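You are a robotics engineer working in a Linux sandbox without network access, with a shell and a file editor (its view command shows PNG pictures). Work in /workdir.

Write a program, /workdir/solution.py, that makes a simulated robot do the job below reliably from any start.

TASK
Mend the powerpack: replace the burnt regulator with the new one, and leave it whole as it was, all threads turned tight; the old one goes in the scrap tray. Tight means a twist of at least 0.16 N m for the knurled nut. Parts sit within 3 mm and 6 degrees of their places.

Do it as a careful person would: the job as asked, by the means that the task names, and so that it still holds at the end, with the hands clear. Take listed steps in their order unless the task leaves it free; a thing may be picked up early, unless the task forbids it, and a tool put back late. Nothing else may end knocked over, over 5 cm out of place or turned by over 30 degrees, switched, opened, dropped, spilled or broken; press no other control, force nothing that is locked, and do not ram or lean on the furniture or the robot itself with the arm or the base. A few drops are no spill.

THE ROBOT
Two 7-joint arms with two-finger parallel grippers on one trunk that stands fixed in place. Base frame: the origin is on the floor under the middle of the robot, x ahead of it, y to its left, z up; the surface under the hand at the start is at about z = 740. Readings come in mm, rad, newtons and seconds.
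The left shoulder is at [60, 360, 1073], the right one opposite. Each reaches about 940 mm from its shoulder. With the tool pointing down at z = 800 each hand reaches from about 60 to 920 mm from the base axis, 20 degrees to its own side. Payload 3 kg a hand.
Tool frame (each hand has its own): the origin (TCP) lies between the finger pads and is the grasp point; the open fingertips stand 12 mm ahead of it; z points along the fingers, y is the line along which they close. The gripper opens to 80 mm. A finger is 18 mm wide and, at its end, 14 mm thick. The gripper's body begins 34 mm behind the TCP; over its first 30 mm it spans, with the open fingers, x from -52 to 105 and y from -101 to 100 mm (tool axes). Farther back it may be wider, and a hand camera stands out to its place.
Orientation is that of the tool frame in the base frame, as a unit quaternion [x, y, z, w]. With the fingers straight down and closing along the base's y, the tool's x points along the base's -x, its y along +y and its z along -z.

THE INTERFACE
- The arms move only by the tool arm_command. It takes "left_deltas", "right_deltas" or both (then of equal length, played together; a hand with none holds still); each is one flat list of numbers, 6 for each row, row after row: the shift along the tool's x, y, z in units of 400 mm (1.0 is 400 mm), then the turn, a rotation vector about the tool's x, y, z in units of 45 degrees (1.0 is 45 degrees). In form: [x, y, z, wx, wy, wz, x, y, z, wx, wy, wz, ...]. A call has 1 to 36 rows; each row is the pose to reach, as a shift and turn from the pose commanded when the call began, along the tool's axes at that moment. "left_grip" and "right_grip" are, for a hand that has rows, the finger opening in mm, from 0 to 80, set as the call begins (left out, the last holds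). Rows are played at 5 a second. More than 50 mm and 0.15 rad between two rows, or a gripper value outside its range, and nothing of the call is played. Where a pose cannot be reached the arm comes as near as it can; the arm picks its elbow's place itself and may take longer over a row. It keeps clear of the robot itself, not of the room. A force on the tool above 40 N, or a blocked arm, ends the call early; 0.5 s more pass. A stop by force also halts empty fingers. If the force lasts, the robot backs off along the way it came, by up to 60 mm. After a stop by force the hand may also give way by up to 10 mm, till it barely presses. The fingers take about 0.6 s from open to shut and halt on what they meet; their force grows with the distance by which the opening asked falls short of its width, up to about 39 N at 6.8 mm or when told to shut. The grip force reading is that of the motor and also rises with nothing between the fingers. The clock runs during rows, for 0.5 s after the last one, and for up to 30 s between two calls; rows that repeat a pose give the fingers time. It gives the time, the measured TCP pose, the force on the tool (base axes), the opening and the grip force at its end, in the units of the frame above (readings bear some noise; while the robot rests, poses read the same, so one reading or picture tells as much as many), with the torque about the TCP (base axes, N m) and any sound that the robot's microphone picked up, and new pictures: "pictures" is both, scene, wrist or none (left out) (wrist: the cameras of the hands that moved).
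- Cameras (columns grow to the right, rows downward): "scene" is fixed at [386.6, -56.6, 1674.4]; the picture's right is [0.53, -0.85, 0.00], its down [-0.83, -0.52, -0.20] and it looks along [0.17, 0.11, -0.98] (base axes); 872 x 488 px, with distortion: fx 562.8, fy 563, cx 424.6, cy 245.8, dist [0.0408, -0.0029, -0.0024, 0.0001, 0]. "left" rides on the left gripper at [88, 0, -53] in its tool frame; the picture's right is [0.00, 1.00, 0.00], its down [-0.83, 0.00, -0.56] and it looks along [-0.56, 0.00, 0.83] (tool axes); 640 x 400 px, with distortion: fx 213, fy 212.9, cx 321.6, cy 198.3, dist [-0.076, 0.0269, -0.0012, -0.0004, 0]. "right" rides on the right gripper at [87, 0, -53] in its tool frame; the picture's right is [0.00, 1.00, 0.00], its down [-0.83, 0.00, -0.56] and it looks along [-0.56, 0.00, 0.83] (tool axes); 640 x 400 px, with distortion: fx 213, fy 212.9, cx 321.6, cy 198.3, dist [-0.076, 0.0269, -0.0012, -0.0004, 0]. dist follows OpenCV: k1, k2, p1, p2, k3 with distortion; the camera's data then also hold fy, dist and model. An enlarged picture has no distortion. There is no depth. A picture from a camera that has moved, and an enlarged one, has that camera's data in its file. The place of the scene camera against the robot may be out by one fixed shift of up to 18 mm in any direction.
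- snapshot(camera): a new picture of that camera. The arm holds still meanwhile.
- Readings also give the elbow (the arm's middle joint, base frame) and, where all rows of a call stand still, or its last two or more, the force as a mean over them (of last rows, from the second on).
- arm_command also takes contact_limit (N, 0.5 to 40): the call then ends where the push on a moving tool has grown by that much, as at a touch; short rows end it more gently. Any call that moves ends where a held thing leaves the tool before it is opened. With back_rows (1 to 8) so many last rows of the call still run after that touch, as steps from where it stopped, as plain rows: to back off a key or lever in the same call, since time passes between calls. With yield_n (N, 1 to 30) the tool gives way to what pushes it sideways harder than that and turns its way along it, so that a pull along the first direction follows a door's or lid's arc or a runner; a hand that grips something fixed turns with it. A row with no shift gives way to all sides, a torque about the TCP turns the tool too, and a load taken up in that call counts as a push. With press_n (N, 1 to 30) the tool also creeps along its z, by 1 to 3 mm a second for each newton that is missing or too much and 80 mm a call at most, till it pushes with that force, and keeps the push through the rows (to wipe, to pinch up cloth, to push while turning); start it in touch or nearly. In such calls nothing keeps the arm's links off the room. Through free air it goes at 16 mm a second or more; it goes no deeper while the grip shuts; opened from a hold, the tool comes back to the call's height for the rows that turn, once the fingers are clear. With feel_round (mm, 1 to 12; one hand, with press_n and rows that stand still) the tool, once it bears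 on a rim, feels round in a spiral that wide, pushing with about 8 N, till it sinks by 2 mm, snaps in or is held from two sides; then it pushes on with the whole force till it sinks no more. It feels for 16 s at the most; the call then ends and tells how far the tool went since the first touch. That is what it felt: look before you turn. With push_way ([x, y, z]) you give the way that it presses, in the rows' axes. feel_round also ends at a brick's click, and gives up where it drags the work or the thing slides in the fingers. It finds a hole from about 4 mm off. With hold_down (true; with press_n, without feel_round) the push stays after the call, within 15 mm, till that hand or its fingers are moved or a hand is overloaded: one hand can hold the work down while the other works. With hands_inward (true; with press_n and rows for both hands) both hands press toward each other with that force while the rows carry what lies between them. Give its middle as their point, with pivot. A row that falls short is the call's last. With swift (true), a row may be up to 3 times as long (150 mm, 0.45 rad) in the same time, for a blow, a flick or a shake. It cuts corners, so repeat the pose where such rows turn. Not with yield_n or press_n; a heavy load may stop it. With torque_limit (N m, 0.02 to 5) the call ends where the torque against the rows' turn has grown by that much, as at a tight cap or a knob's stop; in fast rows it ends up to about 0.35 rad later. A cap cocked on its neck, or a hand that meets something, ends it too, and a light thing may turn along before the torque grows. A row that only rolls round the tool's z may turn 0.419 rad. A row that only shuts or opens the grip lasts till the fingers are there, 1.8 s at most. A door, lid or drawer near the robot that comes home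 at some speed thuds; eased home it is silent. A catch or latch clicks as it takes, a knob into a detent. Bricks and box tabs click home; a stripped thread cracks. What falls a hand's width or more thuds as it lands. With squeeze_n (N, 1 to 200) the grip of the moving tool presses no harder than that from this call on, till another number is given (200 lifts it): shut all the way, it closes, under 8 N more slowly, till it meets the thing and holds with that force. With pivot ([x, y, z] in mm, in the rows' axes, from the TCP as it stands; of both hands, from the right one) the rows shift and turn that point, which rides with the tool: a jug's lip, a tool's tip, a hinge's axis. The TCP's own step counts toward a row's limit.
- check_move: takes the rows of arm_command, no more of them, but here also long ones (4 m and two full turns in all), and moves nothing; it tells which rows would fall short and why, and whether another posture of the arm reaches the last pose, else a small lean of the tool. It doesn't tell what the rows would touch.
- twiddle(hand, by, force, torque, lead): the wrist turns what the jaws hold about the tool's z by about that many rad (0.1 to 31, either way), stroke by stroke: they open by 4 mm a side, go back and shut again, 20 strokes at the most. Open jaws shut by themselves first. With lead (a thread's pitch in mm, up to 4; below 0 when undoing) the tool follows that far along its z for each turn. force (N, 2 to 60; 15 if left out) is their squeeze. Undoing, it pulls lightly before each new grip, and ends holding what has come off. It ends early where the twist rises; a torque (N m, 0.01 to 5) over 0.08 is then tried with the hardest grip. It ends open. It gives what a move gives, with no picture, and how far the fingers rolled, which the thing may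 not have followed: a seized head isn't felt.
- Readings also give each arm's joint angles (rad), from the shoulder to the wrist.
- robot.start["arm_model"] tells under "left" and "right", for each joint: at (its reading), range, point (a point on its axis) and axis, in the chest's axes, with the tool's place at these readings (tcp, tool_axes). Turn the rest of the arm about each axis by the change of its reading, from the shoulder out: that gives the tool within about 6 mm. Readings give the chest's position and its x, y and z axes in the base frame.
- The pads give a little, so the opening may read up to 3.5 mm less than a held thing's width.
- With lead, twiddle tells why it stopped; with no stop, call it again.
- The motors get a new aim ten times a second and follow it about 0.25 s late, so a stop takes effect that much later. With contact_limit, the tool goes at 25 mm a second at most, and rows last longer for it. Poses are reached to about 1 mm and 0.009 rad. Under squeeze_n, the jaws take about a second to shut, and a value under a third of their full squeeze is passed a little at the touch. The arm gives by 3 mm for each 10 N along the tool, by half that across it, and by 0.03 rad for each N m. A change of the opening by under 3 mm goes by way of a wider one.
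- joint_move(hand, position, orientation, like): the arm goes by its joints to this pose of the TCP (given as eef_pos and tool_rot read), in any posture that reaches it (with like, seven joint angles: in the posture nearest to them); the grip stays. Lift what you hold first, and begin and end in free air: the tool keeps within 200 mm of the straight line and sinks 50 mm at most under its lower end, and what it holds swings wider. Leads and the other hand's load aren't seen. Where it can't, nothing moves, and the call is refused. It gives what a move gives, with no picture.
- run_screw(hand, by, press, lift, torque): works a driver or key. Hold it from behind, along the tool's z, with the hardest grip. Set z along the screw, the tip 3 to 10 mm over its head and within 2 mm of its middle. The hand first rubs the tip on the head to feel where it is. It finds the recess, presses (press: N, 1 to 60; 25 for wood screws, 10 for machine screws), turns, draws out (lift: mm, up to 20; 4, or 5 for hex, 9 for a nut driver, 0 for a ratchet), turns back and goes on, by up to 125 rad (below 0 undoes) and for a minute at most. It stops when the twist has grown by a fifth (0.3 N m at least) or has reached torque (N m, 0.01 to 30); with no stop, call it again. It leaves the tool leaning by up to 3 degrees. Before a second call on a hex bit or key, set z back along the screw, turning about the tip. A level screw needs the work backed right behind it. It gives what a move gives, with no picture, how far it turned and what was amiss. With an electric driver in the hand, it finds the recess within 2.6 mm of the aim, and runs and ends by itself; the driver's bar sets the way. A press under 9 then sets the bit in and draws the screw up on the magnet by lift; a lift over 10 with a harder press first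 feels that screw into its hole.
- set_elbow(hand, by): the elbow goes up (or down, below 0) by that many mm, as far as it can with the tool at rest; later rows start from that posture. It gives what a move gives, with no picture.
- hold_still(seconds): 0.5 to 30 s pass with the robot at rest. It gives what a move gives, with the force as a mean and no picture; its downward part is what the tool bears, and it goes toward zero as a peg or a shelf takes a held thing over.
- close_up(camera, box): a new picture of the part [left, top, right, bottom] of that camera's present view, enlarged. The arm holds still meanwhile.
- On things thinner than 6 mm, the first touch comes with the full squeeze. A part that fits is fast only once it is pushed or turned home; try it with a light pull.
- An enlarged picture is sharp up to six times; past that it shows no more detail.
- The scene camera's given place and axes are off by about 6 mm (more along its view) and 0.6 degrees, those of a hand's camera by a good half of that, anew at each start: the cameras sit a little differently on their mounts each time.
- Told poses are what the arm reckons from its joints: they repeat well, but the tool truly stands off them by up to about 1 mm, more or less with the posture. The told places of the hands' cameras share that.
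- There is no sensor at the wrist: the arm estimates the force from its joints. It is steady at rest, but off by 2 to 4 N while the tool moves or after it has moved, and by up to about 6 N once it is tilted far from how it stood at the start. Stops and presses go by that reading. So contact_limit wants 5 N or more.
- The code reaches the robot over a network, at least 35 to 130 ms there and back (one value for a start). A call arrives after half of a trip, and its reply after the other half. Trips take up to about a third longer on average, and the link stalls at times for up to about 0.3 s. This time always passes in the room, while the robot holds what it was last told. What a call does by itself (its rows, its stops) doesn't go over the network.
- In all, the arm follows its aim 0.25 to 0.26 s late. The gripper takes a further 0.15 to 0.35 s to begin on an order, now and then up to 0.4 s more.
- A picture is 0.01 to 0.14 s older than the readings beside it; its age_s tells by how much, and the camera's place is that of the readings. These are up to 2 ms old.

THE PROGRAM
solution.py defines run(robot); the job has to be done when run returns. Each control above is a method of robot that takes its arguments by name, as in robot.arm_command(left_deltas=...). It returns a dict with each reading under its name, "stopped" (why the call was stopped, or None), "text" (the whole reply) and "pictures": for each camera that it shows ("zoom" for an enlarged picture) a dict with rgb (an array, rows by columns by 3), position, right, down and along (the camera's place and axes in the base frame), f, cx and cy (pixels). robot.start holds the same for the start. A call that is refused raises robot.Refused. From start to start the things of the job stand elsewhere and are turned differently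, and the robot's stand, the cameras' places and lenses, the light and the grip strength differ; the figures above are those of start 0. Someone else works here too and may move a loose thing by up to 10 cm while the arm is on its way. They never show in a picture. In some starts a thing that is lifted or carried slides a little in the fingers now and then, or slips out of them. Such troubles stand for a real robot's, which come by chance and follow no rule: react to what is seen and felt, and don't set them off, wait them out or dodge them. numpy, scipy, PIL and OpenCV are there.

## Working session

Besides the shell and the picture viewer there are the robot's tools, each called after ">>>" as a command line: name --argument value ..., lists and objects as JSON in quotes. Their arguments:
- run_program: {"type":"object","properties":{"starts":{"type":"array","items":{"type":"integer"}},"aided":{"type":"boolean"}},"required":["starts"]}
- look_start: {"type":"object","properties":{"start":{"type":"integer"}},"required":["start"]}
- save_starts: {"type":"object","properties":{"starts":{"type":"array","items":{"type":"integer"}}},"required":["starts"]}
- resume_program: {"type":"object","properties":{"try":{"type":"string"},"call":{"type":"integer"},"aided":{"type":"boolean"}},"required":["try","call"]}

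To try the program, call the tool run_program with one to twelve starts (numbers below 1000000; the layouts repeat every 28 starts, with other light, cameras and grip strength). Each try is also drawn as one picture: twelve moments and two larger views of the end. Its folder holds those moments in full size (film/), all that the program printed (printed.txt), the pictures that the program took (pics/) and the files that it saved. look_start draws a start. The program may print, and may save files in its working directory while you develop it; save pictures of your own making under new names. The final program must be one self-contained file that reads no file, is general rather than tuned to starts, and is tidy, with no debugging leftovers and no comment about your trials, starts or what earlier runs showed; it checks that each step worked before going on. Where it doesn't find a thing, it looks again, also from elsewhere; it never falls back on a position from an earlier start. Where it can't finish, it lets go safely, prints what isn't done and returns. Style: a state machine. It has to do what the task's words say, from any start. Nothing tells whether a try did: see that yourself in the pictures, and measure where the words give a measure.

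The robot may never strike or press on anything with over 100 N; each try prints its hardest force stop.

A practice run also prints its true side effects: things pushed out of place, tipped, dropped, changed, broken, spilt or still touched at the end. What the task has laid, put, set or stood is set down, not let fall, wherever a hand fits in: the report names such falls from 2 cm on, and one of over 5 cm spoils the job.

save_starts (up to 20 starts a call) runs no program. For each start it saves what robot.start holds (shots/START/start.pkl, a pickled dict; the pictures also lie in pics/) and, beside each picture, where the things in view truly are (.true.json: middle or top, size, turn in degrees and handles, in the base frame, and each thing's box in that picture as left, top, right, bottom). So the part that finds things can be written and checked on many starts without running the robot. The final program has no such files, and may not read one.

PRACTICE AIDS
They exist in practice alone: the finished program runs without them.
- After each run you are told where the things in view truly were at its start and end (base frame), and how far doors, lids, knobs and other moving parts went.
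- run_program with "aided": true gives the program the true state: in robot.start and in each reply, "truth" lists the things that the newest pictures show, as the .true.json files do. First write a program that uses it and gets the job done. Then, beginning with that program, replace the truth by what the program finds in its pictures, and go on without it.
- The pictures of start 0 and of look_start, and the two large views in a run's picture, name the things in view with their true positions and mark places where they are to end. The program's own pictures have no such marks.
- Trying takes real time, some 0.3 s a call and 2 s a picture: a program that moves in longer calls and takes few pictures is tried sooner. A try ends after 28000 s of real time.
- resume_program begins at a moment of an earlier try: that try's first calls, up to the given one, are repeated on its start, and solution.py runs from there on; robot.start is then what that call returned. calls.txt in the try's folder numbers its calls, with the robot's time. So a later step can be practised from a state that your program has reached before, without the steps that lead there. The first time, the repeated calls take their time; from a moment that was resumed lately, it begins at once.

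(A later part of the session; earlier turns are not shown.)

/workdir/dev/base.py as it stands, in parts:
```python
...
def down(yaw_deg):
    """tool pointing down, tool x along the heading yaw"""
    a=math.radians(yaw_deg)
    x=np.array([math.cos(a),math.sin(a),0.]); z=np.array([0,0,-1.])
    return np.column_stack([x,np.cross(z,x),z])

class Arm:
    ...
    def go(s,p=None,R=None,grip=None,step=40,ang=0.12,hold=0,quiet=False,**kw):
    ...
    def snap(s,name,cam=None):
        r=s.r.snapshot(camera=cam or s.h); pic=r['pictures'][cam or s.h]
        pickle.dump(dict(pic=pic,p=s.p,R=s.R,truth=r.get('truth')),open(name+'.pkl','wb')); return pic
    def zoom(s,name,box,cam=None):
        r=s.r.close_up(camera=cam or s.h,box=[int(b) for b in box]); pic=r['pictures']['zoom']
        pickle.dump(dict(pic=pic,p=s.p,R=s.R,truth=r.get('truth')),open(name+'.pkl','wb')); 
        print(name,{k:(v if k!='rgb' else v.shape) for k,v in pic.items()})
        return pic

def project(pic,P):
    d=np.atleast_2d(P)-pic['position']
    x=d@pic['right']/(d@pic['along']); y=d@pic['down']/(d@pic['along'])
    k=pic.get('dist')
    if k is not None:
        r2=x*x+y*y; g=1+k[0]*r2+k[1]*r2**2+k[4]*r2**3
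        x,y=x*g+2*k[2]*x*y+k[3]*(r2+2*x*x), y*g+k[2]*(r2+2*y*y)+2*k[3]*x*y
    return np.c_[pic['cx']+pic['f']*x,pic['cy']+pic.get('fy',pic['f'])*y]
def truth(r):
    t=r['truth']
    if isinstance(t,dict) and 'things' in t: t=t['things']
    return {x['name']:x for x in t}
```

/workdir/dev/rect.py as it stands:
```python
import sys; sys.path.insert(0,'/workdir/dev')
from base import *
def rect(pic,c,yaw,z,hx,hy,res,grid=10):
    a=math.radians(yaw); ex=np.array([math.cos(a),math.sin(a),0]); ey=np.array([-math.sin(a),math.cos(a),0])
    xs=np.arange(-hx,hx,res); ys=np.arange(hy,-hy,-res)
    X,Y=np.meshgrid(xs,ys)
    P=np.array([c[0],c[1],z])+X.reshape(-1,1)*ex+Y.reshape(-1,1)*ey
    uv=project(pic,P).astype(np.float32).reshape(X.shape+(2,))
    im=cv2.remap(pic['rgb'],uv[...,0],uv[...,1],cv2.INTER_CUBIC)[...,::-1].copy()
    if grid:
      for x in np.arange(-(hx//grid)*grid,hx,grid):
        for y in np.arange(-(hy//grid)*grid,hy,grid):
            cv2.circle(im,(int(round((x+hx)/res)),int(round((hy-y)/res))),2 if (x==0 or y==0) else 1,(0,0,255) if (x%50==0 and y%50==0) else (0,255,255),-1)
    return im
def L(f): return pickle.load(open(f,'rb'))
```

View /workdir/view/m.png

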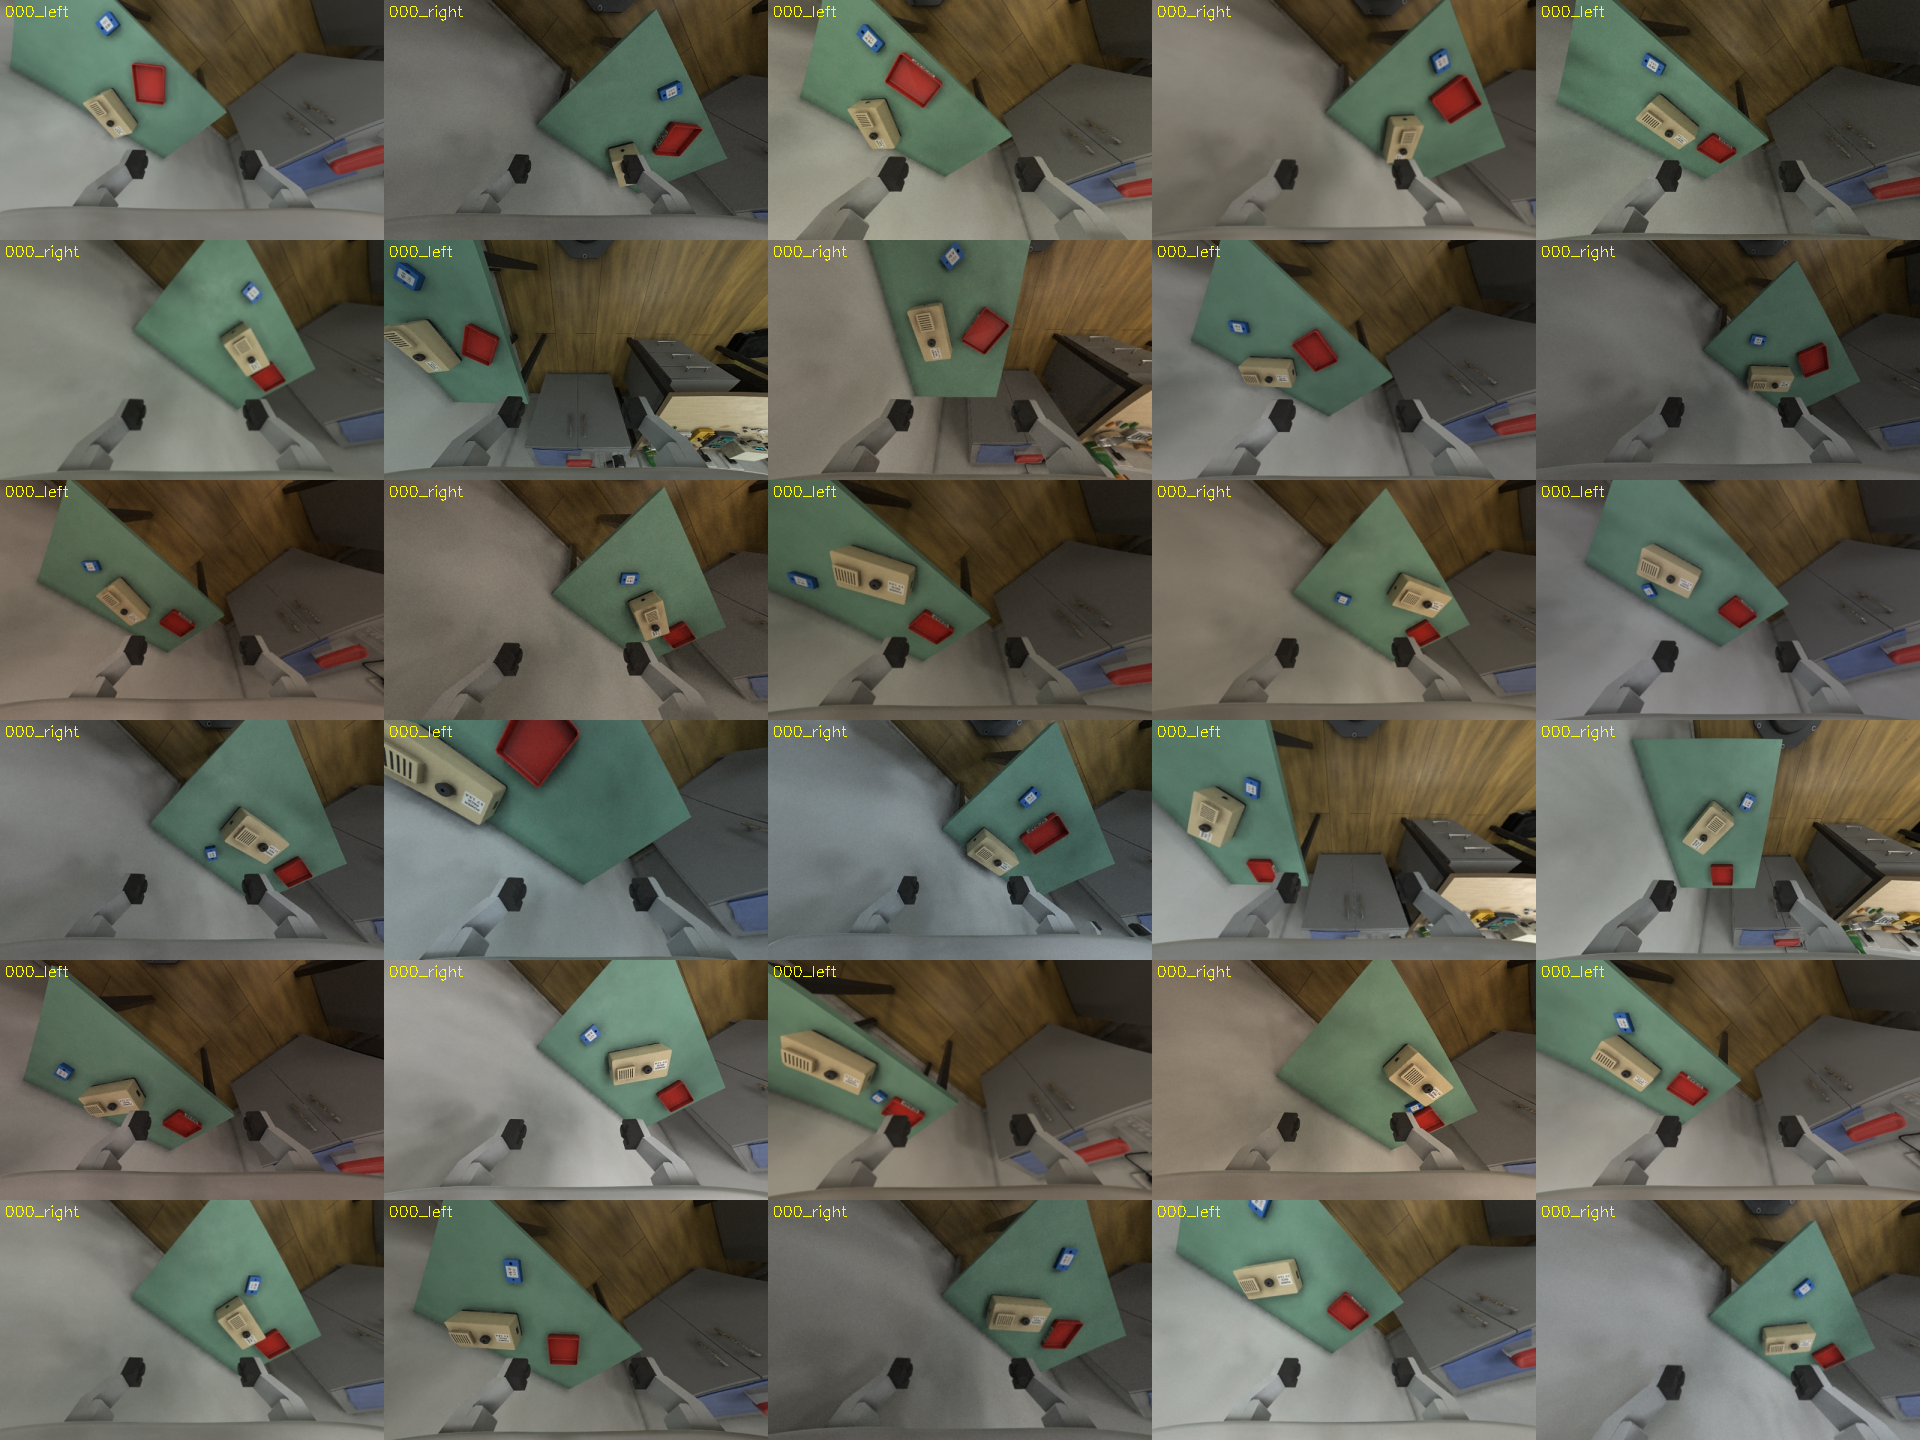

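```bash
cd /workdir; cat >> dev/rect.py <<'E'
import json
def TR(i):
    t={}
    for c in ['scene','left','right']:
        for x in json.load(open(f'/workdir/shots/{i}/pics/000_{c}.true.json'))['things']: t[x['name']]=x
    return t
E
sed -i "s/^    t={x\['name'\].*/    t=TR(i)/" dev/col.py; python3 dev/col.py; python3 -c "
import sys; sys.path.insert(0,'dev')
from rect import *
for i in range(28):
    t=TR(i); s=L(f'shots/{i}/start.pkl'); print(i,len(t),[(t[n]['centre'],t[n]['yaw']) for n in ['powerpack cover','new regulator','scrap tray']], s['left_eef_pos'],s['right_eef_pos'],s['chest position'])
"
```

```text
0 6 [([741.0, -23.0, 785.0], -160.0), ([471.0, 40.0, 748.0], -61.0), ([639.0, 126.0, 752.0], -7.0)] [584.7, 271.9, 1102.4] [442.3, -199.4, 993.3] [-0.1, 0.0, 1073.1]
1 6 [([638.0, -39.0, 785.0], -177.0), ([394.0, 18.0, 748.0], -143.0), ([503.0, 105.0, 752.0], -131.0)] [466.5, 239.5, 1060.0] [429.9, -225.2, 1034.5] [-0.1, -0.1, 1072.9]
2 6 [([715.0, -18.0, 785.0], -141.0), ([542.0, -29.0, 748.0], -128.0), ([859.0, 124.0, 752.0], -135.0)] [561.5, 172.7, 1051.1] [586.7, -193.5, 1091.8] [0.0, -0.0, 1073.0]
3 6 [([521.0, -556.0, 785.0], -171.0), ([329.0, -490.0, 748.0], 130.0), ([527.0, -393.0, 752.0], -33.0)] [406.5, -56.9, 1080.6] [452.3, -465.5, 1095.1] [0.0, 0.1, 1073.0]
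4 6 [([697.0, -63.0, 785.0], -93.0), ([538.0, -124.0, 748.0], 80.0), ([626.0, 108.0, 752.0], 30.0)] [490.5, 206.5, 1071.0] [430.8, -224.3, 1100.8] [0.2, 0.2, 1073.0]Traceback (most recent call last):
  File "/workdir/dev/col.py", line 24, in <module>
    for k,v in dict(cover=at('powerpack cover',g([-30,-10,10],[-30,30]),805),tray=at('scrap tray',g([-20,0,20],[-15,0,15]),744)).items():
                                                                                  ~~^^^^^^^^^^^^^^^^^^^^^^^^^^^^^^^^^^^^^^^^^^^
  File "/workdir/dev/col.py", line 21, in at
    o=t[name]; c=o['centre']; y=math.radians(o['yaw']); R=np.array([[math.cos(y),-math.sin(y)],[math.sin(y),math.cos(y)]])
      ~^^^^^^
KeyError: 'scrap tray'
Traceback (most recent call last):
  File "<string>", line 5, in <module>
    t=TR(i); s=L(f'shots/{i}/start.pkl'); print(i,len(t),[(t[n]['centre'],t[n]['yaw']) for n in ['powerpack cover','new regulator','scrap tray']], s['left_eef_pos'],s['right_eef_pos'],s['chest position'])
                                                           ~^^^
KeyError: 'scrap tray'
```

```bash
cd /workdir; python3 -c "
import sys; sys.path.insert(0,'dev')
from rect import *
for i in range(28):
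    t=TR(i)
    if len(t)!=6: print(i,list(t), t['scrap'])
"
python3 - <<'E'
s=open('/workdir/dev/rect.py').read()
s=s.replace("    return t\n","""    if 'scrap tray' not in t: t['scrap tray']=dict(centre=t['scrap']['top'][:2]+[752.],yaw=t['scrap']['yaw'])
    return t
""")
open('/workdir/dev/rect.py','w').write(s)
E
python3 dev/col.py; python3 -c "
import sys; sys.path.insert(0,'dev')
from rect import *
for i in range(28):
    t=TR(i); s=L(f'shots/{i}/start.pkl'); print(i,len(t),[(t[n]['centre'],t[n]['yaw']) for n in ['powerpack cover','new regulator','scrap tray']], s['left_eef_pos'],s['right_eef_pos'])
"
```

```text
5 ['powerpack base', 'new regulator', 'powerpack cover', 'knurled nut', 'scrap'] {'name': 'scrap', 'top': [859.0, 124.0, 744.0], 'size': [124.0, 94.0], 'yaw': -135.0}
9 ['powerpack base', 'new regulator', 'powerpack cover', 'knurled nut', 'scrap'] {'name': 'scrap', 'top': [745.0, -420.0, 744.0], 'size': [124.0, 94.0], 'yaw': 180.0}
11 ['powerpack base', 'new regulator', 'powerpack cover', 'knurled nut', 'scrap'] {'name': 'scrap', 'top': [859.0, 124.0, 744.0], 'size': [124.0, 94.0], 'yaw': -135.0}
17 ['powerpack base', 'new regulator', 'powerpack cover', 'knurled nut', 'scrap'] {'name': 'scrap', 'top': [824.0, 159.0, 744.0], 'size': [124.0, 94.0], 'yaw': -135.0}
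23 ['powerpack base', 'new regulator', 'powerpack cover', 'knurled nut', 'scrap'] {'name': 'scrap', 'top': [824.0, 159.0, 744.0], 'size': [124.0, 94.0], 'yaw': -135.0}
26 ['powerpack base', 'new regulator', 'powerpack cover', 'knurled nut', 'scrap'] {'name': 'scrap', 'top': [894.0, 88.0, 744.0], 'size': [124.0, 94.0], 'yaw': -135.0}
table 84 [[-0.35, -0.32, -0.26, -0.21, -0.18], [-0.29, -0.23, -0.18, -0.12, -0.09], [4.48, 4.62, 4.76, 4.92, 5.06]]
cover 70 [[0.04, 0.33, 0.36, 0.37, 0.39], [-0.11, -0.1, -0.08, -0.05, -0.01], [-0.23, 0.17, 0.25, 0.3, 0.35]]
reg 78 [[-0.39, -0.35, -0.25, -0.09, -0.0], [0.53, 0.56, 0.6, 0.64, 0.7], [-1.01, -0.68, -0.37, -0.18, -0.07]]
tray 59 [[0.97, 1.21, 1.44, 1.56, 1.6], [-0.06, -0.02, 0.02, 0.09, 0.13], [-1.33, -1.2, -0.99, -0.73, -0.51]]
0 6 [([741.0, -23.0, 785.0], -160.0), ([471.0, 40.0, 748.0], -61.0), ([639.0, 126.0, 752.0], -7.0)] [584.7, 271.9, 1102.4] [442.3, -199.4, 993.3]
1 6 [([638.0, -39.0, 785.0], -177.0), ([394.0, 18.0, 748.0], -143.0), ([503.0, 105.0, 752.0], -131.0)] [466.5, 239.5, 1060.0] [429.9, -225.2, 1034.5]
2 6 [([715.0, -18.0, 785.0], -141.0), ([542.0, -29.0, 748.0], -128.0), ([859.0, 124.0, 752.0], -135.0)] [561.5, 172.7, 1051.1] [586.7, -193.5, 1091.8]
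3 6 [([521.0, -556.0, 785.0], -171.0), ([329.0, -490.0, 748.0], 130.0), ([527.0, -393.0, 752.0], -33.0)] [406.5, -56.9, 1080.6] [452.3, -465.5, 1095.1]
4 6 [([697.0, -63.0, 785.0], -93.0), ([538.0, -124.0, 748.0], 80.0), ([626.0, 108.0, 752.0], 30.0)] [490.5, 206.5, 1071.0] [430.8, -224.3, 1100.8]
5 6 [([729.0, -59.0, 785.0], -150.0), ([596.0, -151.0, 748.0], -89.0), ([859.0, 124.0, 752.0], -135.0)] [542.5, 189.9, 1097.9] [518.0, -313.4, 1050.8]
6 6 [([650.0, 20.0, 785.0], -110.0), ([676.0, -220.0, 748.0], -114.0), ([859.0, 124.0, 752.0], -135.0)] [611.3, 222.5, 1011.2] [520.9, -211.5, 1056.0]
7 6 [([571.0, 15.0, 785.0], -122.0), ([654.0, -96.0, 748.0], 14.0), ([753.0, 230.0, 752.0], -135.0)] [510.6, 191.3, 1094.5] [460.6, -154.7, 1020.7]
8 6 [([624.0, -116.0, 785.0], -130.0), ([440.0, -28.0, 748.0], 142.0), ([564.0, 56.0, 752.0], -44.0)] [665.3, 129.6, 994.4] [431.6, -221.4, 1051.6]
9 6 [([483.0, -459.0, 785.0], 139.0), ([402.0, -331.0, 748.0], -24.0), ([745.0, -420.0, 752.0], 180.0)] [405.7, -65.6, 1063.6] [358.7, -392.8, 1097.2]
10 6 [([666.0, -49.0, 785.0], -78.0), ([586.0, -196.0, 748.0], 132.0), ([824.0, 159.0, 752.0], -135.0)] [476.6, 204.2, 1008.9] [577.4, -238.7, 1069.3]
11 6 [([639.0, 8.0, 785.0], -127.0), ([780.0, 55.0, 748.0], 125.0), ([859.0, 124.0, 752.0], -135.0)] [568.9, 337.1, 1017.7] [542.0, -187.2, 998.6]
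12 6 [([703.0, -6.0, 785.0], -140.0), ([579.0, 14.0, 748.0], -2.0), ([824.0, 159.0, 752.0], -135.0)] [596.1, 317.5, 1081.7] [544.0, -165.4, 1055.5]
13 6 [([629.0, -95.0, 785.0], -95.0), ([475.0, 11.0, 748.0], 175.0), ([737.0, 113.0, 752.0], -3.0)] [488.6, 159.4, 1002.0] [511.1, -263.7, 1052.6]
14 6 [([656.0, -43.0, 785.0], -83.0), ([474.0, -26.0, 748.0], 139.0), ([788.0, 194.0, 752.0], -135.0)] [633.7, 181.3, 1101.6] [419.9, -242.8, 1068.8]
15 6 [([703.0, -92.0, 785.0], -150.0), ([608.0, -14.0, 748.0], -167.0), ([824.0, 159.0, 752.0], -135.0)] [546.3, 229.8, 1083.7] [474.8, -210.8, 1011.3]
16 6 [([752.0, -119.0, 785.0], -148.0), ([662.0, 55.0, 748.0], 88.0), ([824.0, 159.0, 752.0], -135.0)] [490.7, 188.5, 1037.6] [578.7, -286.4, 1025.6]
17 6 [([685.0, 39.0, 785.0], -174.0), ([603.0, -107.0, 748.0], 71.0), ([824.0, 159.0, 752.0], -135.0)] [485.3, 297.7, 1082.7] [649.7, -216.1, 1067.9]
18 6 [([659.0, -173.0, 785.0], -140.0), ([534.0, -110.0, 748.0], 45.0), ([697.0, 76.0, 752.0], -147.0)] [671.1, 115.9, 1058.1] [460.1, -266.9, 1092.7]
19 6 [([704.0, -3.0, 785.0], -103.0), ([676.0, -197.0, 748.0], -64.0), ([824.0, 159.0, 752.0], -135.0)] [508.9, 219.6, 1061.9] [495.2, -219.2, 1002.9]
20 6 [([667.0, -27.0, 785.0], -98.0), ([539.0, -159.0, 748.0], -167.0), ([551.0, 80.0, 752.0], 44.0)] [651.5, 239.6, 1019.9] [454.1, -170.5, 1058.0]
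21 6 [([721.0, -31.0, 785.0], -134.0), ([528.0, -70.0, 748.0], -10.0), ([824.0, 159.0, 752.0], -135.0)] [639.9, 185.6, 994.5] [489.6, -191.2, 1062.1]
22 6 [([625.0, -77.0, 785.0], -99.0), ([625.0, -261.0, 748.0], 144.0), ([764.0, 83.0, 752.0], -120.0)] [508.3, 155.0, 1041.8] [504.1, -272.5, 1073.2]
23 6 [([649.0, 53.0, 785.0], -151.0), ([707.0, -176.0, 748.0], -151.0), ([824.0, 159.0, 752.0], -135.0)] [463.6, 242.0, 1037.8] [642.7, -173.6, 1086.9]
24 6 [([661.0, -102.0, 785.0], -143.0), ([594.0, 120.0, 748.0], -56.0), ([767.0, 67.0, 752.0], -73.0)] [548.9, 211.1, 1031.5] [413.7, -252.9, 1034.5]
25 6 [([663.0, 24.0, 785.0], -102.0), ([449.0, -106.0, 748.0], -93.0), ([753.0, 230.0, 752.0], -135.0)] [454.1, 267.7, 1036.7] [435.8, -213.9, 1019.2]
26 6 [([739.0, -51.0, 785.0], -73.0), ([591.0, -200.0, 748.0], 120.0), ([894.0, 88.0, 752.0], -135.0)] [480.6, 193.1, 1090.6] [441.7, -280.1, 1095.1]
27 6 [([786.0, -70.0, 785.0], -151.0), ([579.0, 35.0, 748.0], -163.0), ([824.0, 159.0, 752.0], -135.0)] [585.5, 246.7, 1013.3] [426.4, -233.2, 1024.5]
```

```bash
cd /workdir; cat > dev/m1.py <<'E'
import sys; sys.path.insert(0,'/workdir/dev')
from rect import *
def R_(f,c,yaw,z,hx,hy,res):
    d=L(f); im=rect(d['pic'],c,yaw,z,hx,hy,res,10); cv2.putText(im,f[5:8]+f[-7:-4]+' z%g'%z,(4,16),0,0.5,(0,255,255),1); return im
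c=(638,-39); y=-177
a=R_('runs/007_start1/cz.pkl',c,y,759,95,50,0.2)
b=R_('runs/007_start1/dz.pkl',c,y,759,95,50,0.2)
e=R_('runs/007_start1/cz.pkl',c,y,785,95,50,0.2)
f=R_('runs/007_start1/dz.pkl',c,y,785,95,50,0.2)
g=R_('runs/007_start1/cz.pkl',c,y,799,95,50,0.2)
h=R_('runs/007_start1/dz.pkl',c,y,799,95,50,0.2)
cv2.imwrite('view/m.png',np.vstack([np.hstack([a,b]),np.hstack([e,f]),np.hstack([g,h])]))
E
python3 dev/m1.py
```

```text
(no output)
```

View /workdir/view/m.png

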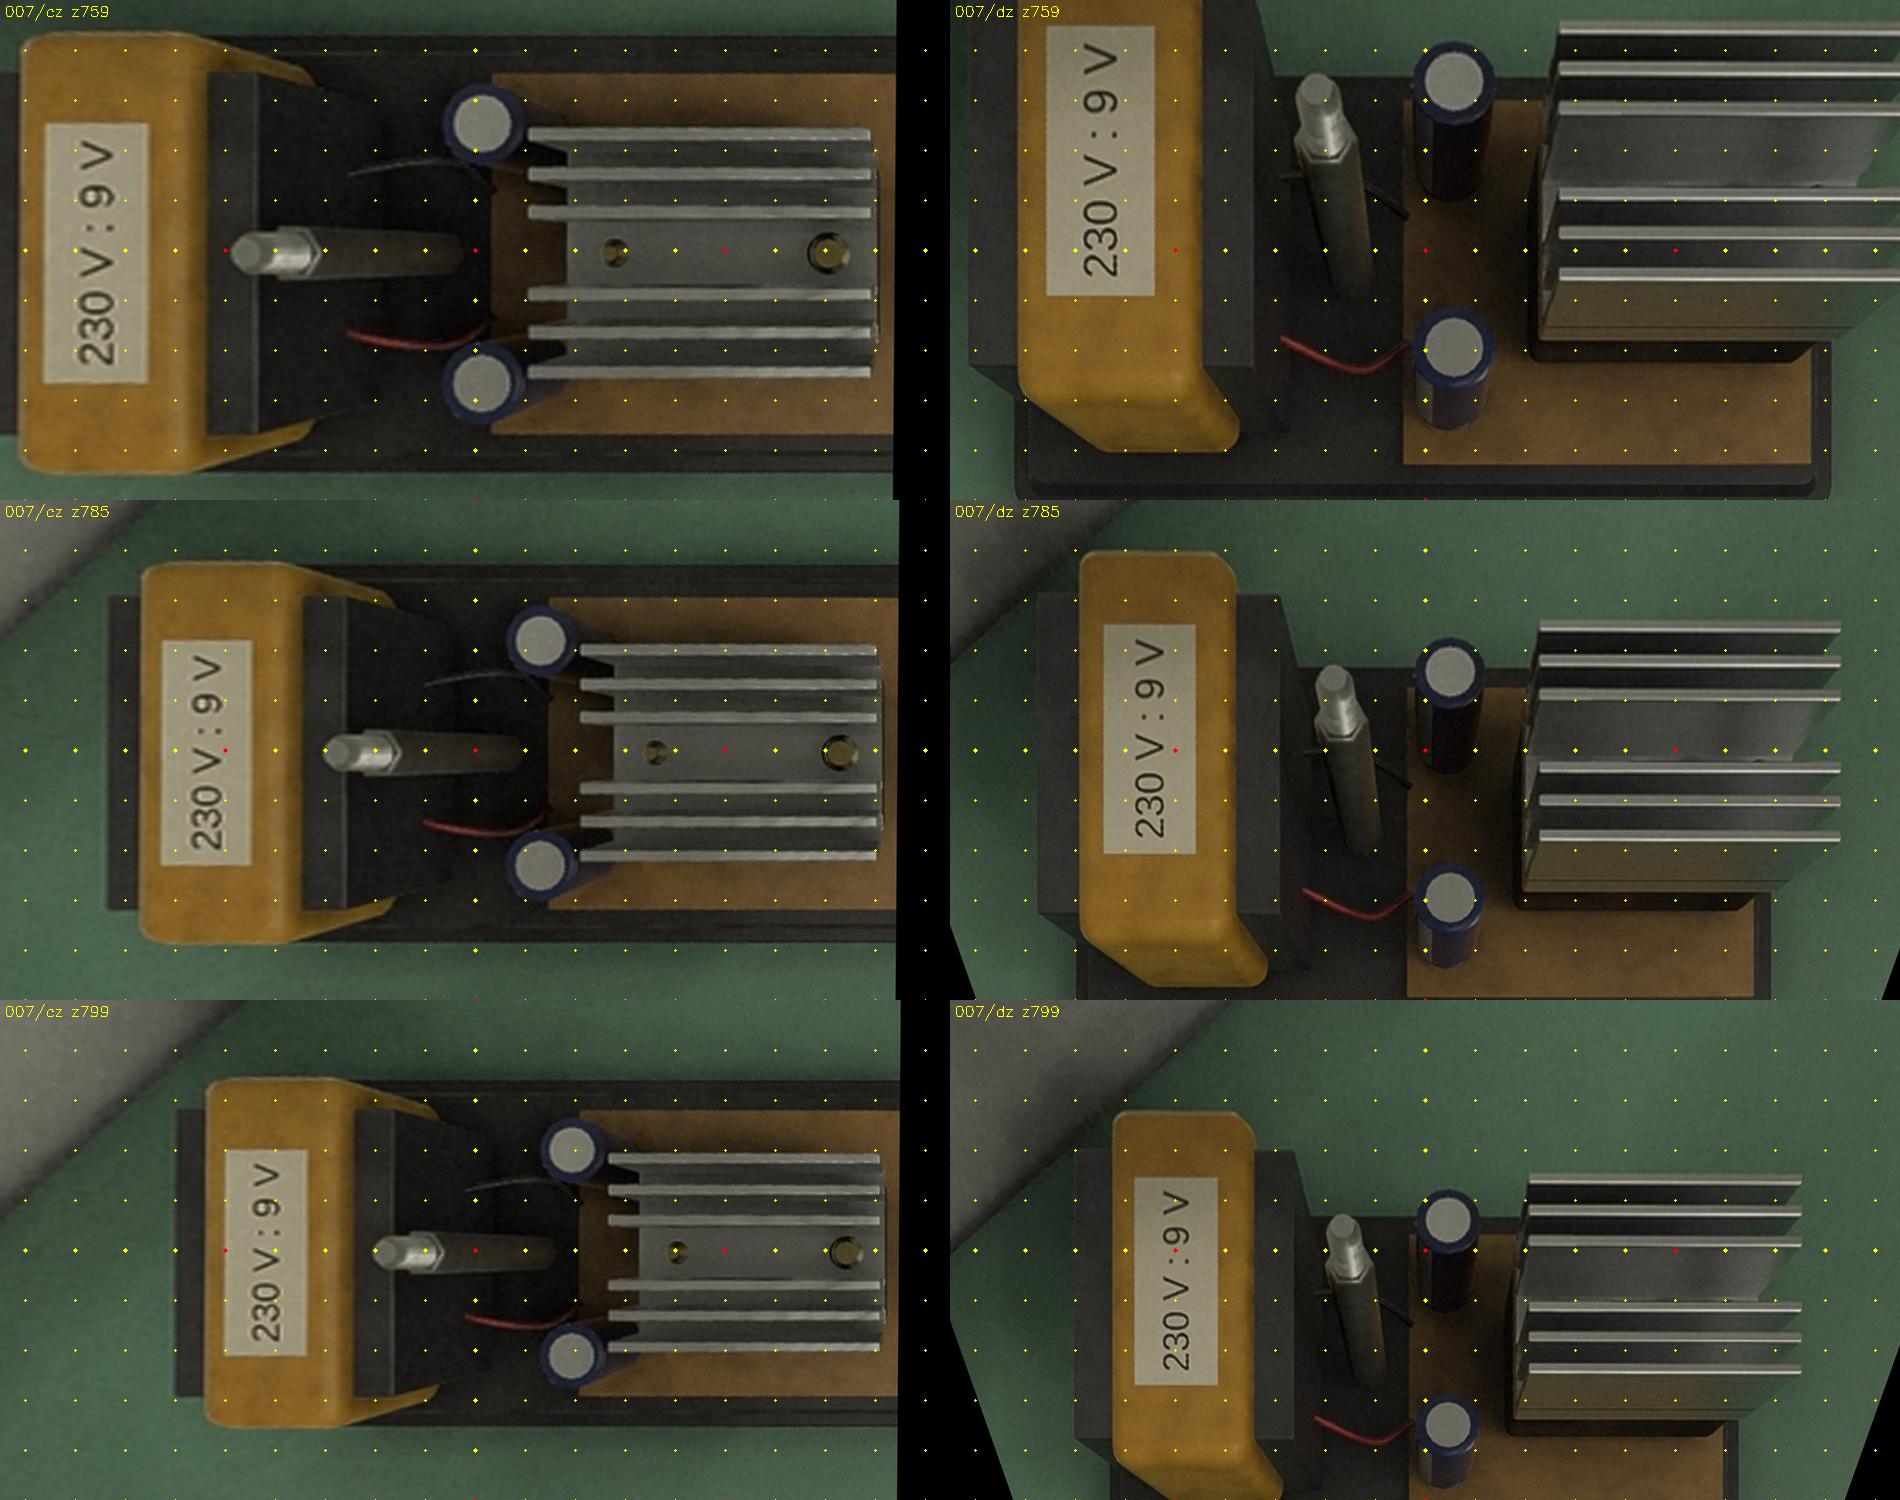

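```bash
cd /workdir; cp dev/base.py solution.py; cat >> solution.py <<'E'

def box_of(arm,pic0,P,pad=6):
    """zoom box for world points with the present tool pose"""
    R0=Rot.from_quat(arm.r.start[arm.h+'_tool_rot']).as_matrix(); p0=np.array(arm.r.start[arm.h+'_eef_pos'])
    Q=(np.array(P)-arm.p)@arm.R@R0.T+p0
    uv=project(pic0,Q); lo=np.maximum(uv.min(0)-pad,0); hi=np.minimum(uv.max(0)+pad,[640,400])
    return [lo[0],lo[1],hi[0],hi[1]]
def run(robot):
    import time
    t0=time.time()
    T={}
    T.update(truth(robot.start))
    a=Arm(robot,'left'); b=Arm(robot,'right')
    for arm in (a,b):
        h=arm.h[0]
        for g,box in ((80,[150,180,490,392]),(40,[200,215,440,365]),(0,[240,235,400,335])):
            if g!=80: arm.go(grip=g,hold=3,quiet=True)
            r=robot.close_up(camera=arm.h,box=box); arm.last=r
            pickle.dump(dict(pic=r['pictures']['zoom'],p=arm.p,R=arm.R,gap=arm.gap),open(f'f{h}{g}.pkl','wb'))
    print('fingers',time.time()-t0)
    b.go([305,-271,1150],down(150),grip=80); print(b.last['right_joint angles'])
    c=np.array(T['powerpack cover']['centre']); y=T['powerpack cover']['yaw']%360
    pic0=robot.start['pictures']['left']
    def corners(c,y,hx,hy,z0,z1):
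        R=down(y)[:2,:2]
        return [np.r_[c[:2]+R@[i*hx,j*hy],z] for i in(-1,1) for j in(-1,1) for z in (z0,z1)]
    k=0
    for yaw,h in ((100,900),(150,870),(200,940),(250,880)):
        ex=down(yaw)[:,0]
        a.go(np.r_[c[:2]-ex[:2]*25,h],down(yaw),grip=80,step=50,ang=0.15)
        a.zoom(f'c{k}',box_of(a,pic0,corners(c,y,82,44,805,818))); k+=1
    n=np.array(T['new regulator']['centre']); y=T['new regulator']['yaw']
    if np.linalg.norm(n[:2]-[60,360])<785:
        a.go(np.r_[a.cp[:2],900],down(180),step=50,ang=0.15)
        for yaw,h in ((200,850),(130,840)):
            a.go(np.r_[n[:2],900],down(yaw),step=50,ang=0.15,quiet=True)
            a.go(np.r_[n[:2],h],down(yaw),step=50,ang=0.15)
            a.zoom(f'n{k}',box_of(a,pic0,corners(n,y,30,21,740,756))); k+=1
    a.go([620,60,1050],down(150),step=50,ang=0.15); a.snap('o')
    print('real',time.time()-t0)
E
```

```text
(no output)
```

>>> run_program --starts '[2,6,12,17,23,11]' --aided true

```text
start 2: the program crashed; ended at 0 s after 1 calls; force stops 0; side effects: none; picture: runs/015_start2/film.png
truly, at the start (base frame, mm): powerpack base middle [715.0, -18.0, 776.0], turned -141.0 degrees; new regulator middle [542.0, -29.0, 748.0], turned -128.0 degrees; powerpack cover middle [715.0, -18.0, 785.0], turned -141.0 degrees; knurled nut middle [726.0, -9.0, 812.0], turned -141.0 degrees; scrap top [859.0, 124.0, 744.0], turned -135.0 degrees; scrap tray middle [859.0, 124.0, 752.0], turned -135.0 degrees
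truly, at the end (base frame, mm): powerpack base middle [715.0, -18.0, 776.0], turned -141.0 degrees; new regulator middle [542.0, -29.0, 748.0], turned -128.0 degrees; powerpack cover middle [715.0, -18.0, 785.0], turned -141.0 degrees; knurled nut middle [726.0, -9.0, 812.0], turned -141.0 degrees; scrap top [859.0, 124.0, 744.0], turned -135.0 degrees; scrap tray middle [859.0, 124.0, 752.0], turned -135.0 degrees
Traceback (most recent call last):
  File "solution.py", line 90, in run
    pickle.dump(dict(pic=r['pictures']['zoom'],p=arm.p,R=arm.R,gap=arm.gap),open(f'f{h}{g}.pkl','wb'))
                                                 ^^^^^
  File "solution.py", line 17, in p
    def p(s): return np.array(s.last[s.h+'_eef_pos'],float)
                              ~~~~~~^^^^^^^^^^^^^^^^
KeyError: 'left_eef_pos'

start 6: the program crashed; ended at 0 s after 1 calls; force stops 0; side effects: none; picture: runs/015_start6/film.png
truly, at the start (base frame, mm): powerpack base middle [650.0, 20.0, 776.0], turned -110.0 degrees; new regulator middle [676.0, -220.0, 748.0], turned -114.0 degrees; powerpack cover middle [650.0, 20.0, 785.0], turned -110.0 degrees; knurled nut middle [655.0, 33.0, 812.0], turned -110.0 degrees; scrap top [859.0, 124.0, 744.0], turned -135.0 degrees; scrap tray middle [859.0, 124.0, 752.0], turned -135.0 degrees
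truly, at the end (base frame, mm): powerpack base middle [650.0, 20.0, 776.0], turned -110.0 degrees; new regulator middle [676.0, -220.0, 748.0], turned -114.0 degrees; powerpack cover middle [650.0, 20.0, 785.0], turned -110.0 degrees; knurled nut middle [655.0, 33.0, 812.0], turned -110.0 degrees; scrap top [859.0, 124.0, 744.0], turned -135.0 degrees; scrap tray middle [859.0, 124.0, 752.0], turned -135.0 degrees
Traceback (most recent call last):
  File "solution.py", line 90, in run
    pickle.dump(dict(pic=r['pictures']['zoom'],p=arm.p,R=arm.R,gap=arm.gap),open(f'f{h}{g}.pkl','wb'))
                                                 ^^^^^
  File "solution.py", line 17, in p
    def p(s): return np.array(s.last[s.h+'_eef_pos'],float)
                              ~~~~~~^^^^^^^^^^^^^^^^
KeyError: 'left_eef_pos'

start 12: the program crashed; ended at 0 s after 1 calls; force stops 0; side effects: none; picture: runs/015_start12/film.png
truly, at the start (base frame, mm): powerpack base middle [703.0, -6.0, 776.0], turned -140.0 degrees; new regulator middle [579.0, 14.0, 748.0], turned -2.0 degrees; powerpack cover middle [703.0, -6.0, 785.0], turned -140.0 degrees; knurled nut middle [714.0, 3.0, 812.0], turned -140.0 degrees; scrap top [824.0, 159.0, 744.0], turned -135.0 degrees; scrap tray middle [824.0, 159.0, 752.0], turned -135.0 degrees
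truly, at the end (base frame, mm): powerpack base middle [703.0, -6.0, 776.0], turned -140.0 degrees; new regulator middle [579.0, 14.0, 748.0], turned -2.0 degrees; powerpack cover middle [703.0, -6.0, 785.0], turned -140.0 degrees; knurled nut middle [714.0, 3.0, 812.0], turned -140.0 degrees; scrap top [824.0, 159.0, 744.0], turned -135.0 degrees; scrap tray middle [824.0, 159.0, 752.0], turned -135.0 degrees
Traceback (most recent call last):
  File "solution.py", line 90, in run
    pickle.dump(dict(pic=r['pictures']['zoom'],p=arm.p,R=arm.R,gap=arm.gap),open(f'f{h}{g}.pkl','wb'))
                                                 ^^^^^
  File "solution.py", line 17, in p
    def p(s): return np.array(s.last[s.h+'_eef_pos'],float)
                              ~~~~~~^^^^^^^^^^^^^^^^
KeyError: 'left_eef_pos'

start 17: the program crashed; ended at 0 s after 1 calls; force stops 0; side effects: none; picture: runs/015_start17/film.png
truly, at the start (base frame, mm): powerpack base middle [685.0, 39.0, 776.0], turned -174.0 degrees; new regulator middle [603.0, -107.0, 748.0], turned 71.0 degrees; powerpack cover middle [685.0, 39.0, 785.0], turned -174.0 degrees; knurled nut middle [699.0, 40.0, 812.0], turned -174.0 degrees; scrap top [824.0, 159.0, 744.0], turned -135.0 degrees
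truly, at the end (base frame, mm): powerpack base middle [685.0, 39.0, 776.0], turned -174.0 degrees; new regulator middle [603.0, -107.0, 748.0], turned 71.0 degrees; powerpack cover middle [685.0, 39.0, 785.0], turned -174.0 degrees; knurled nut middle [699.0, 40.0, 812.0], turned -174.0 degrees; scrap top [824.0, 159.0, 744.0], turned -135.0 degrees
Traceback (most recent call last):
  File "solution.py", line 90, in run
    pickle.dump(dict(pic=r['pictures']['zoom'],p=arm.p,R=arm.R,gap=arm.gap),open(f'f{h}{g}.pkl','wb'))
                                                 ^^^^^
  File "solution.py", line 17, in p
    def p(s): return np.array(s.last[s.h+'_eef_pos'],float)
                              ~~~~~~^^^^^^^^^^^^^^^^
KeyError: 'left_eef_pos'

start 23: the program crashed; ended at 0 s after 1 calls; force stops 0; side effects: none; picture: runs/015_start23/film.png
truly, at the start (base frame, mm): powerpack base middle [649.0, 53.0, 776.0], turned -151.0 degrees; new regulator middle [707.0, -176.0, 748.0], turned -151.0 degrees; powerpack cover middle [649.0, 53.0, 785.0], turned -151.0 degrees; knurled nut middle [661.0, 60.0, 812.0], turned -151.0 degrees; scrap top [824.0, 159.0, 744.0], turned -135.0 degrees
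truly, at the end (base frame, mm): powerpack base middle [649.0, 53.0, 776.0], turned -151.0 degrees; new regulator middle [707.0, -176.0, 748.0], turned -151.0 degrees; powerpack cover middle [649.0, 53.0, 785.0], turned -151.0 degrees; knurled nut middle [661.0, 60.0, 812.0], turned -151.0 degrees; scrap top [824.0, 159.0, 744.0], turned -135.0 degrees
Traceback (most recent call last):
  File "solution.py", line 90, in run
    pickle.dump(dict(pic=r['pictures']['zoom'],p=arm.p,R=arm.R,gap=arm.gap),open(f'f{h}{g}.pkl','wb'))
                                                 ^^^^^
  File "solution.py", line 17, in p
    def p(s): return np.array(s.last[s.h+'_eef_pos'],float)
                              ~~~~~~^^^^^^^^^^^^^^^^
KeyError: 'left_eef_pos'

start 11: the program crashed; ended at 0 s after 1 calls; force stops 0; side effects: none; picture: runs/015_start11/film.png
truly, at the start (base frame, mm): powerpack base middle [639.0, 8.0, 776.0], turned -127.0 degrees; new regulator middle [780.0, 55.0, 748.0], turned 125.0 degrees; powerpack cover middle [639.0, 8.0, 785.0], turned -127.0 degrees; knurled nut middle [647.0, 20.0, 812.0], turned -127.0 degrees; scrap top [859.0, 124.0, 744.0], turned -135.0 degrees
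truly, at the end (base frame, mm): powerpack base middle [639.0, 8.0, 776.0], turned -127.0 degrees; new regulator middle [780.0, 55.0, 748.0], turned 125.0 degrees; powerpack cover middle [639.0, 8.0, 785.0], turned -127.0 degrees; knurled nut middle [647.0, 20.0, 812.0], turned -127.0 degrees; scrap top [859.0, 124.0, 744.0], turned -135.0 degrees
Traceback (most recent call last):
  File "solution.py", line 90, in run
    pickle.dump(dict(pic=r['pictures']['zoom'],p=arm.p,R=arm.R,gap=arm.gap),open(f'f{h}{g}.pkl','wb'))
                                                 ^^^^^
  File "solution.py", line 17, in p
    def p(s): return np.array(s.last[s.h+'_eef_pos'],float)
                              ~~~~~~^^^^^^^^^^^^^^^^
KeyError: 'left_eef_pos'
```

```bash
cd /workdir; ls runs; tail -n 3 runs/01[5-9]*/printed.txt runs/02*/printed.txt | cut -c1-200; ls -la --time-style=full-iso runs/01[5-9]*/printed.txt runs/02*/printed.txt
```

```text
003_start1
004_start1
005_start1
006_start1
007_start1
008_start1
009_start1
010_start1
011_start1
012_start1
013_start1
014_start1
015_start11
015_start12
015_start17
015_start2
015_start23
015_start6
==> runs/015_start11/printed.txt <==
    def p(s): return np.array(s.last[s.h+'_eef_pos'],float)
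                              ~~~~~~^^^^^^^^^^^^^^^^
KeyError: 'left_eef_pos'

==> runs/015_start12/printed.txt <==
    def p(s): return np.array(s.last[s.h+'_eef_pos'],float)
                              ~~~~~~^^^^^^^^^^^^^^^^
KeyError: 'left_eef_pos'

==> runs/015_start17/printed.txt <==
    def p(s): return np.array(s.last[s.h+'_eef_pos'],float)
                              ~~~~~~^^^^^^^^^^^^^^^^
KeyError: 'left_eef_pos'

==> runs/015_start2/printed.txt <==
    def p(s): return np.array(s.last[s.h+'_eef_pos'],float)
                              ~~~~~~^^^^^^^^^^^^^^^^
KeyError: 'left_eef_pos'

==> runs/015_start23/printed.txt <==
    def p(s): return np.array(s.last[s.h+'_eef_pos'],float)
                              ~~~~~~^^^^^^^^^^^^^^^^
KeyError: 'left_eef_pos'

==> runs/015_start6/printed.txt <==
    def p(s): return np.array(s.last[s.h+'_eef_pos'],float)
                              ~~~~~~^^^^^^^^^^^^^^^^
KeyError: 'left_eef_pos'
-rw-r--r-- 1 agent agent 622 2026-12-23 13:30:40.321368534 +0000 runs/015_start11/printed.txt
-rw-r--r-- 1 agent agent 622 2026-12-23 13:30:05.349367256 +0000 runs/015_start12/printed.txt
-rw-r--r-- 1 agent agent 622 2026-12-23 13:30:08.085367356 +0000 runs/015_start17/printed.txt
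-rw-r--r-- 1 agent agent 622 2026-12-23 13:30:07.953367351 +0000 runs/015_start2/printed.txt
-rw-r--r-- 1 agent agent 622 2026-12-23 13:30:36.161368382 +0000 runs/015_start23/printed.txt
-rw-r--r-- 1 agent agent 622 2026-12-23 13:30:08.329367365 +0000 runs/015_start6/printed.txttail: cannot open 'runs/02*/printed.txt' for reading: No such file or directory
ls: cannot access 'runs/02*/printed.txt': No such file or directory
```

```bash
cd /workdir; sed -i "s/r=robot.close_up(camera=arm.h,box=box); arm.last=r/r=robot.close_up(camera=arm.h,box=box)/" solution.py; grep -n "close_up" solution.py
```

```text
55:        r=s.r.close_up(camera=cam or s.h,box=[int(b) for b in box]); pic=r['pictures']['zoom']
89:            r=robot.close_up(camera=arm.h,box=box)
```

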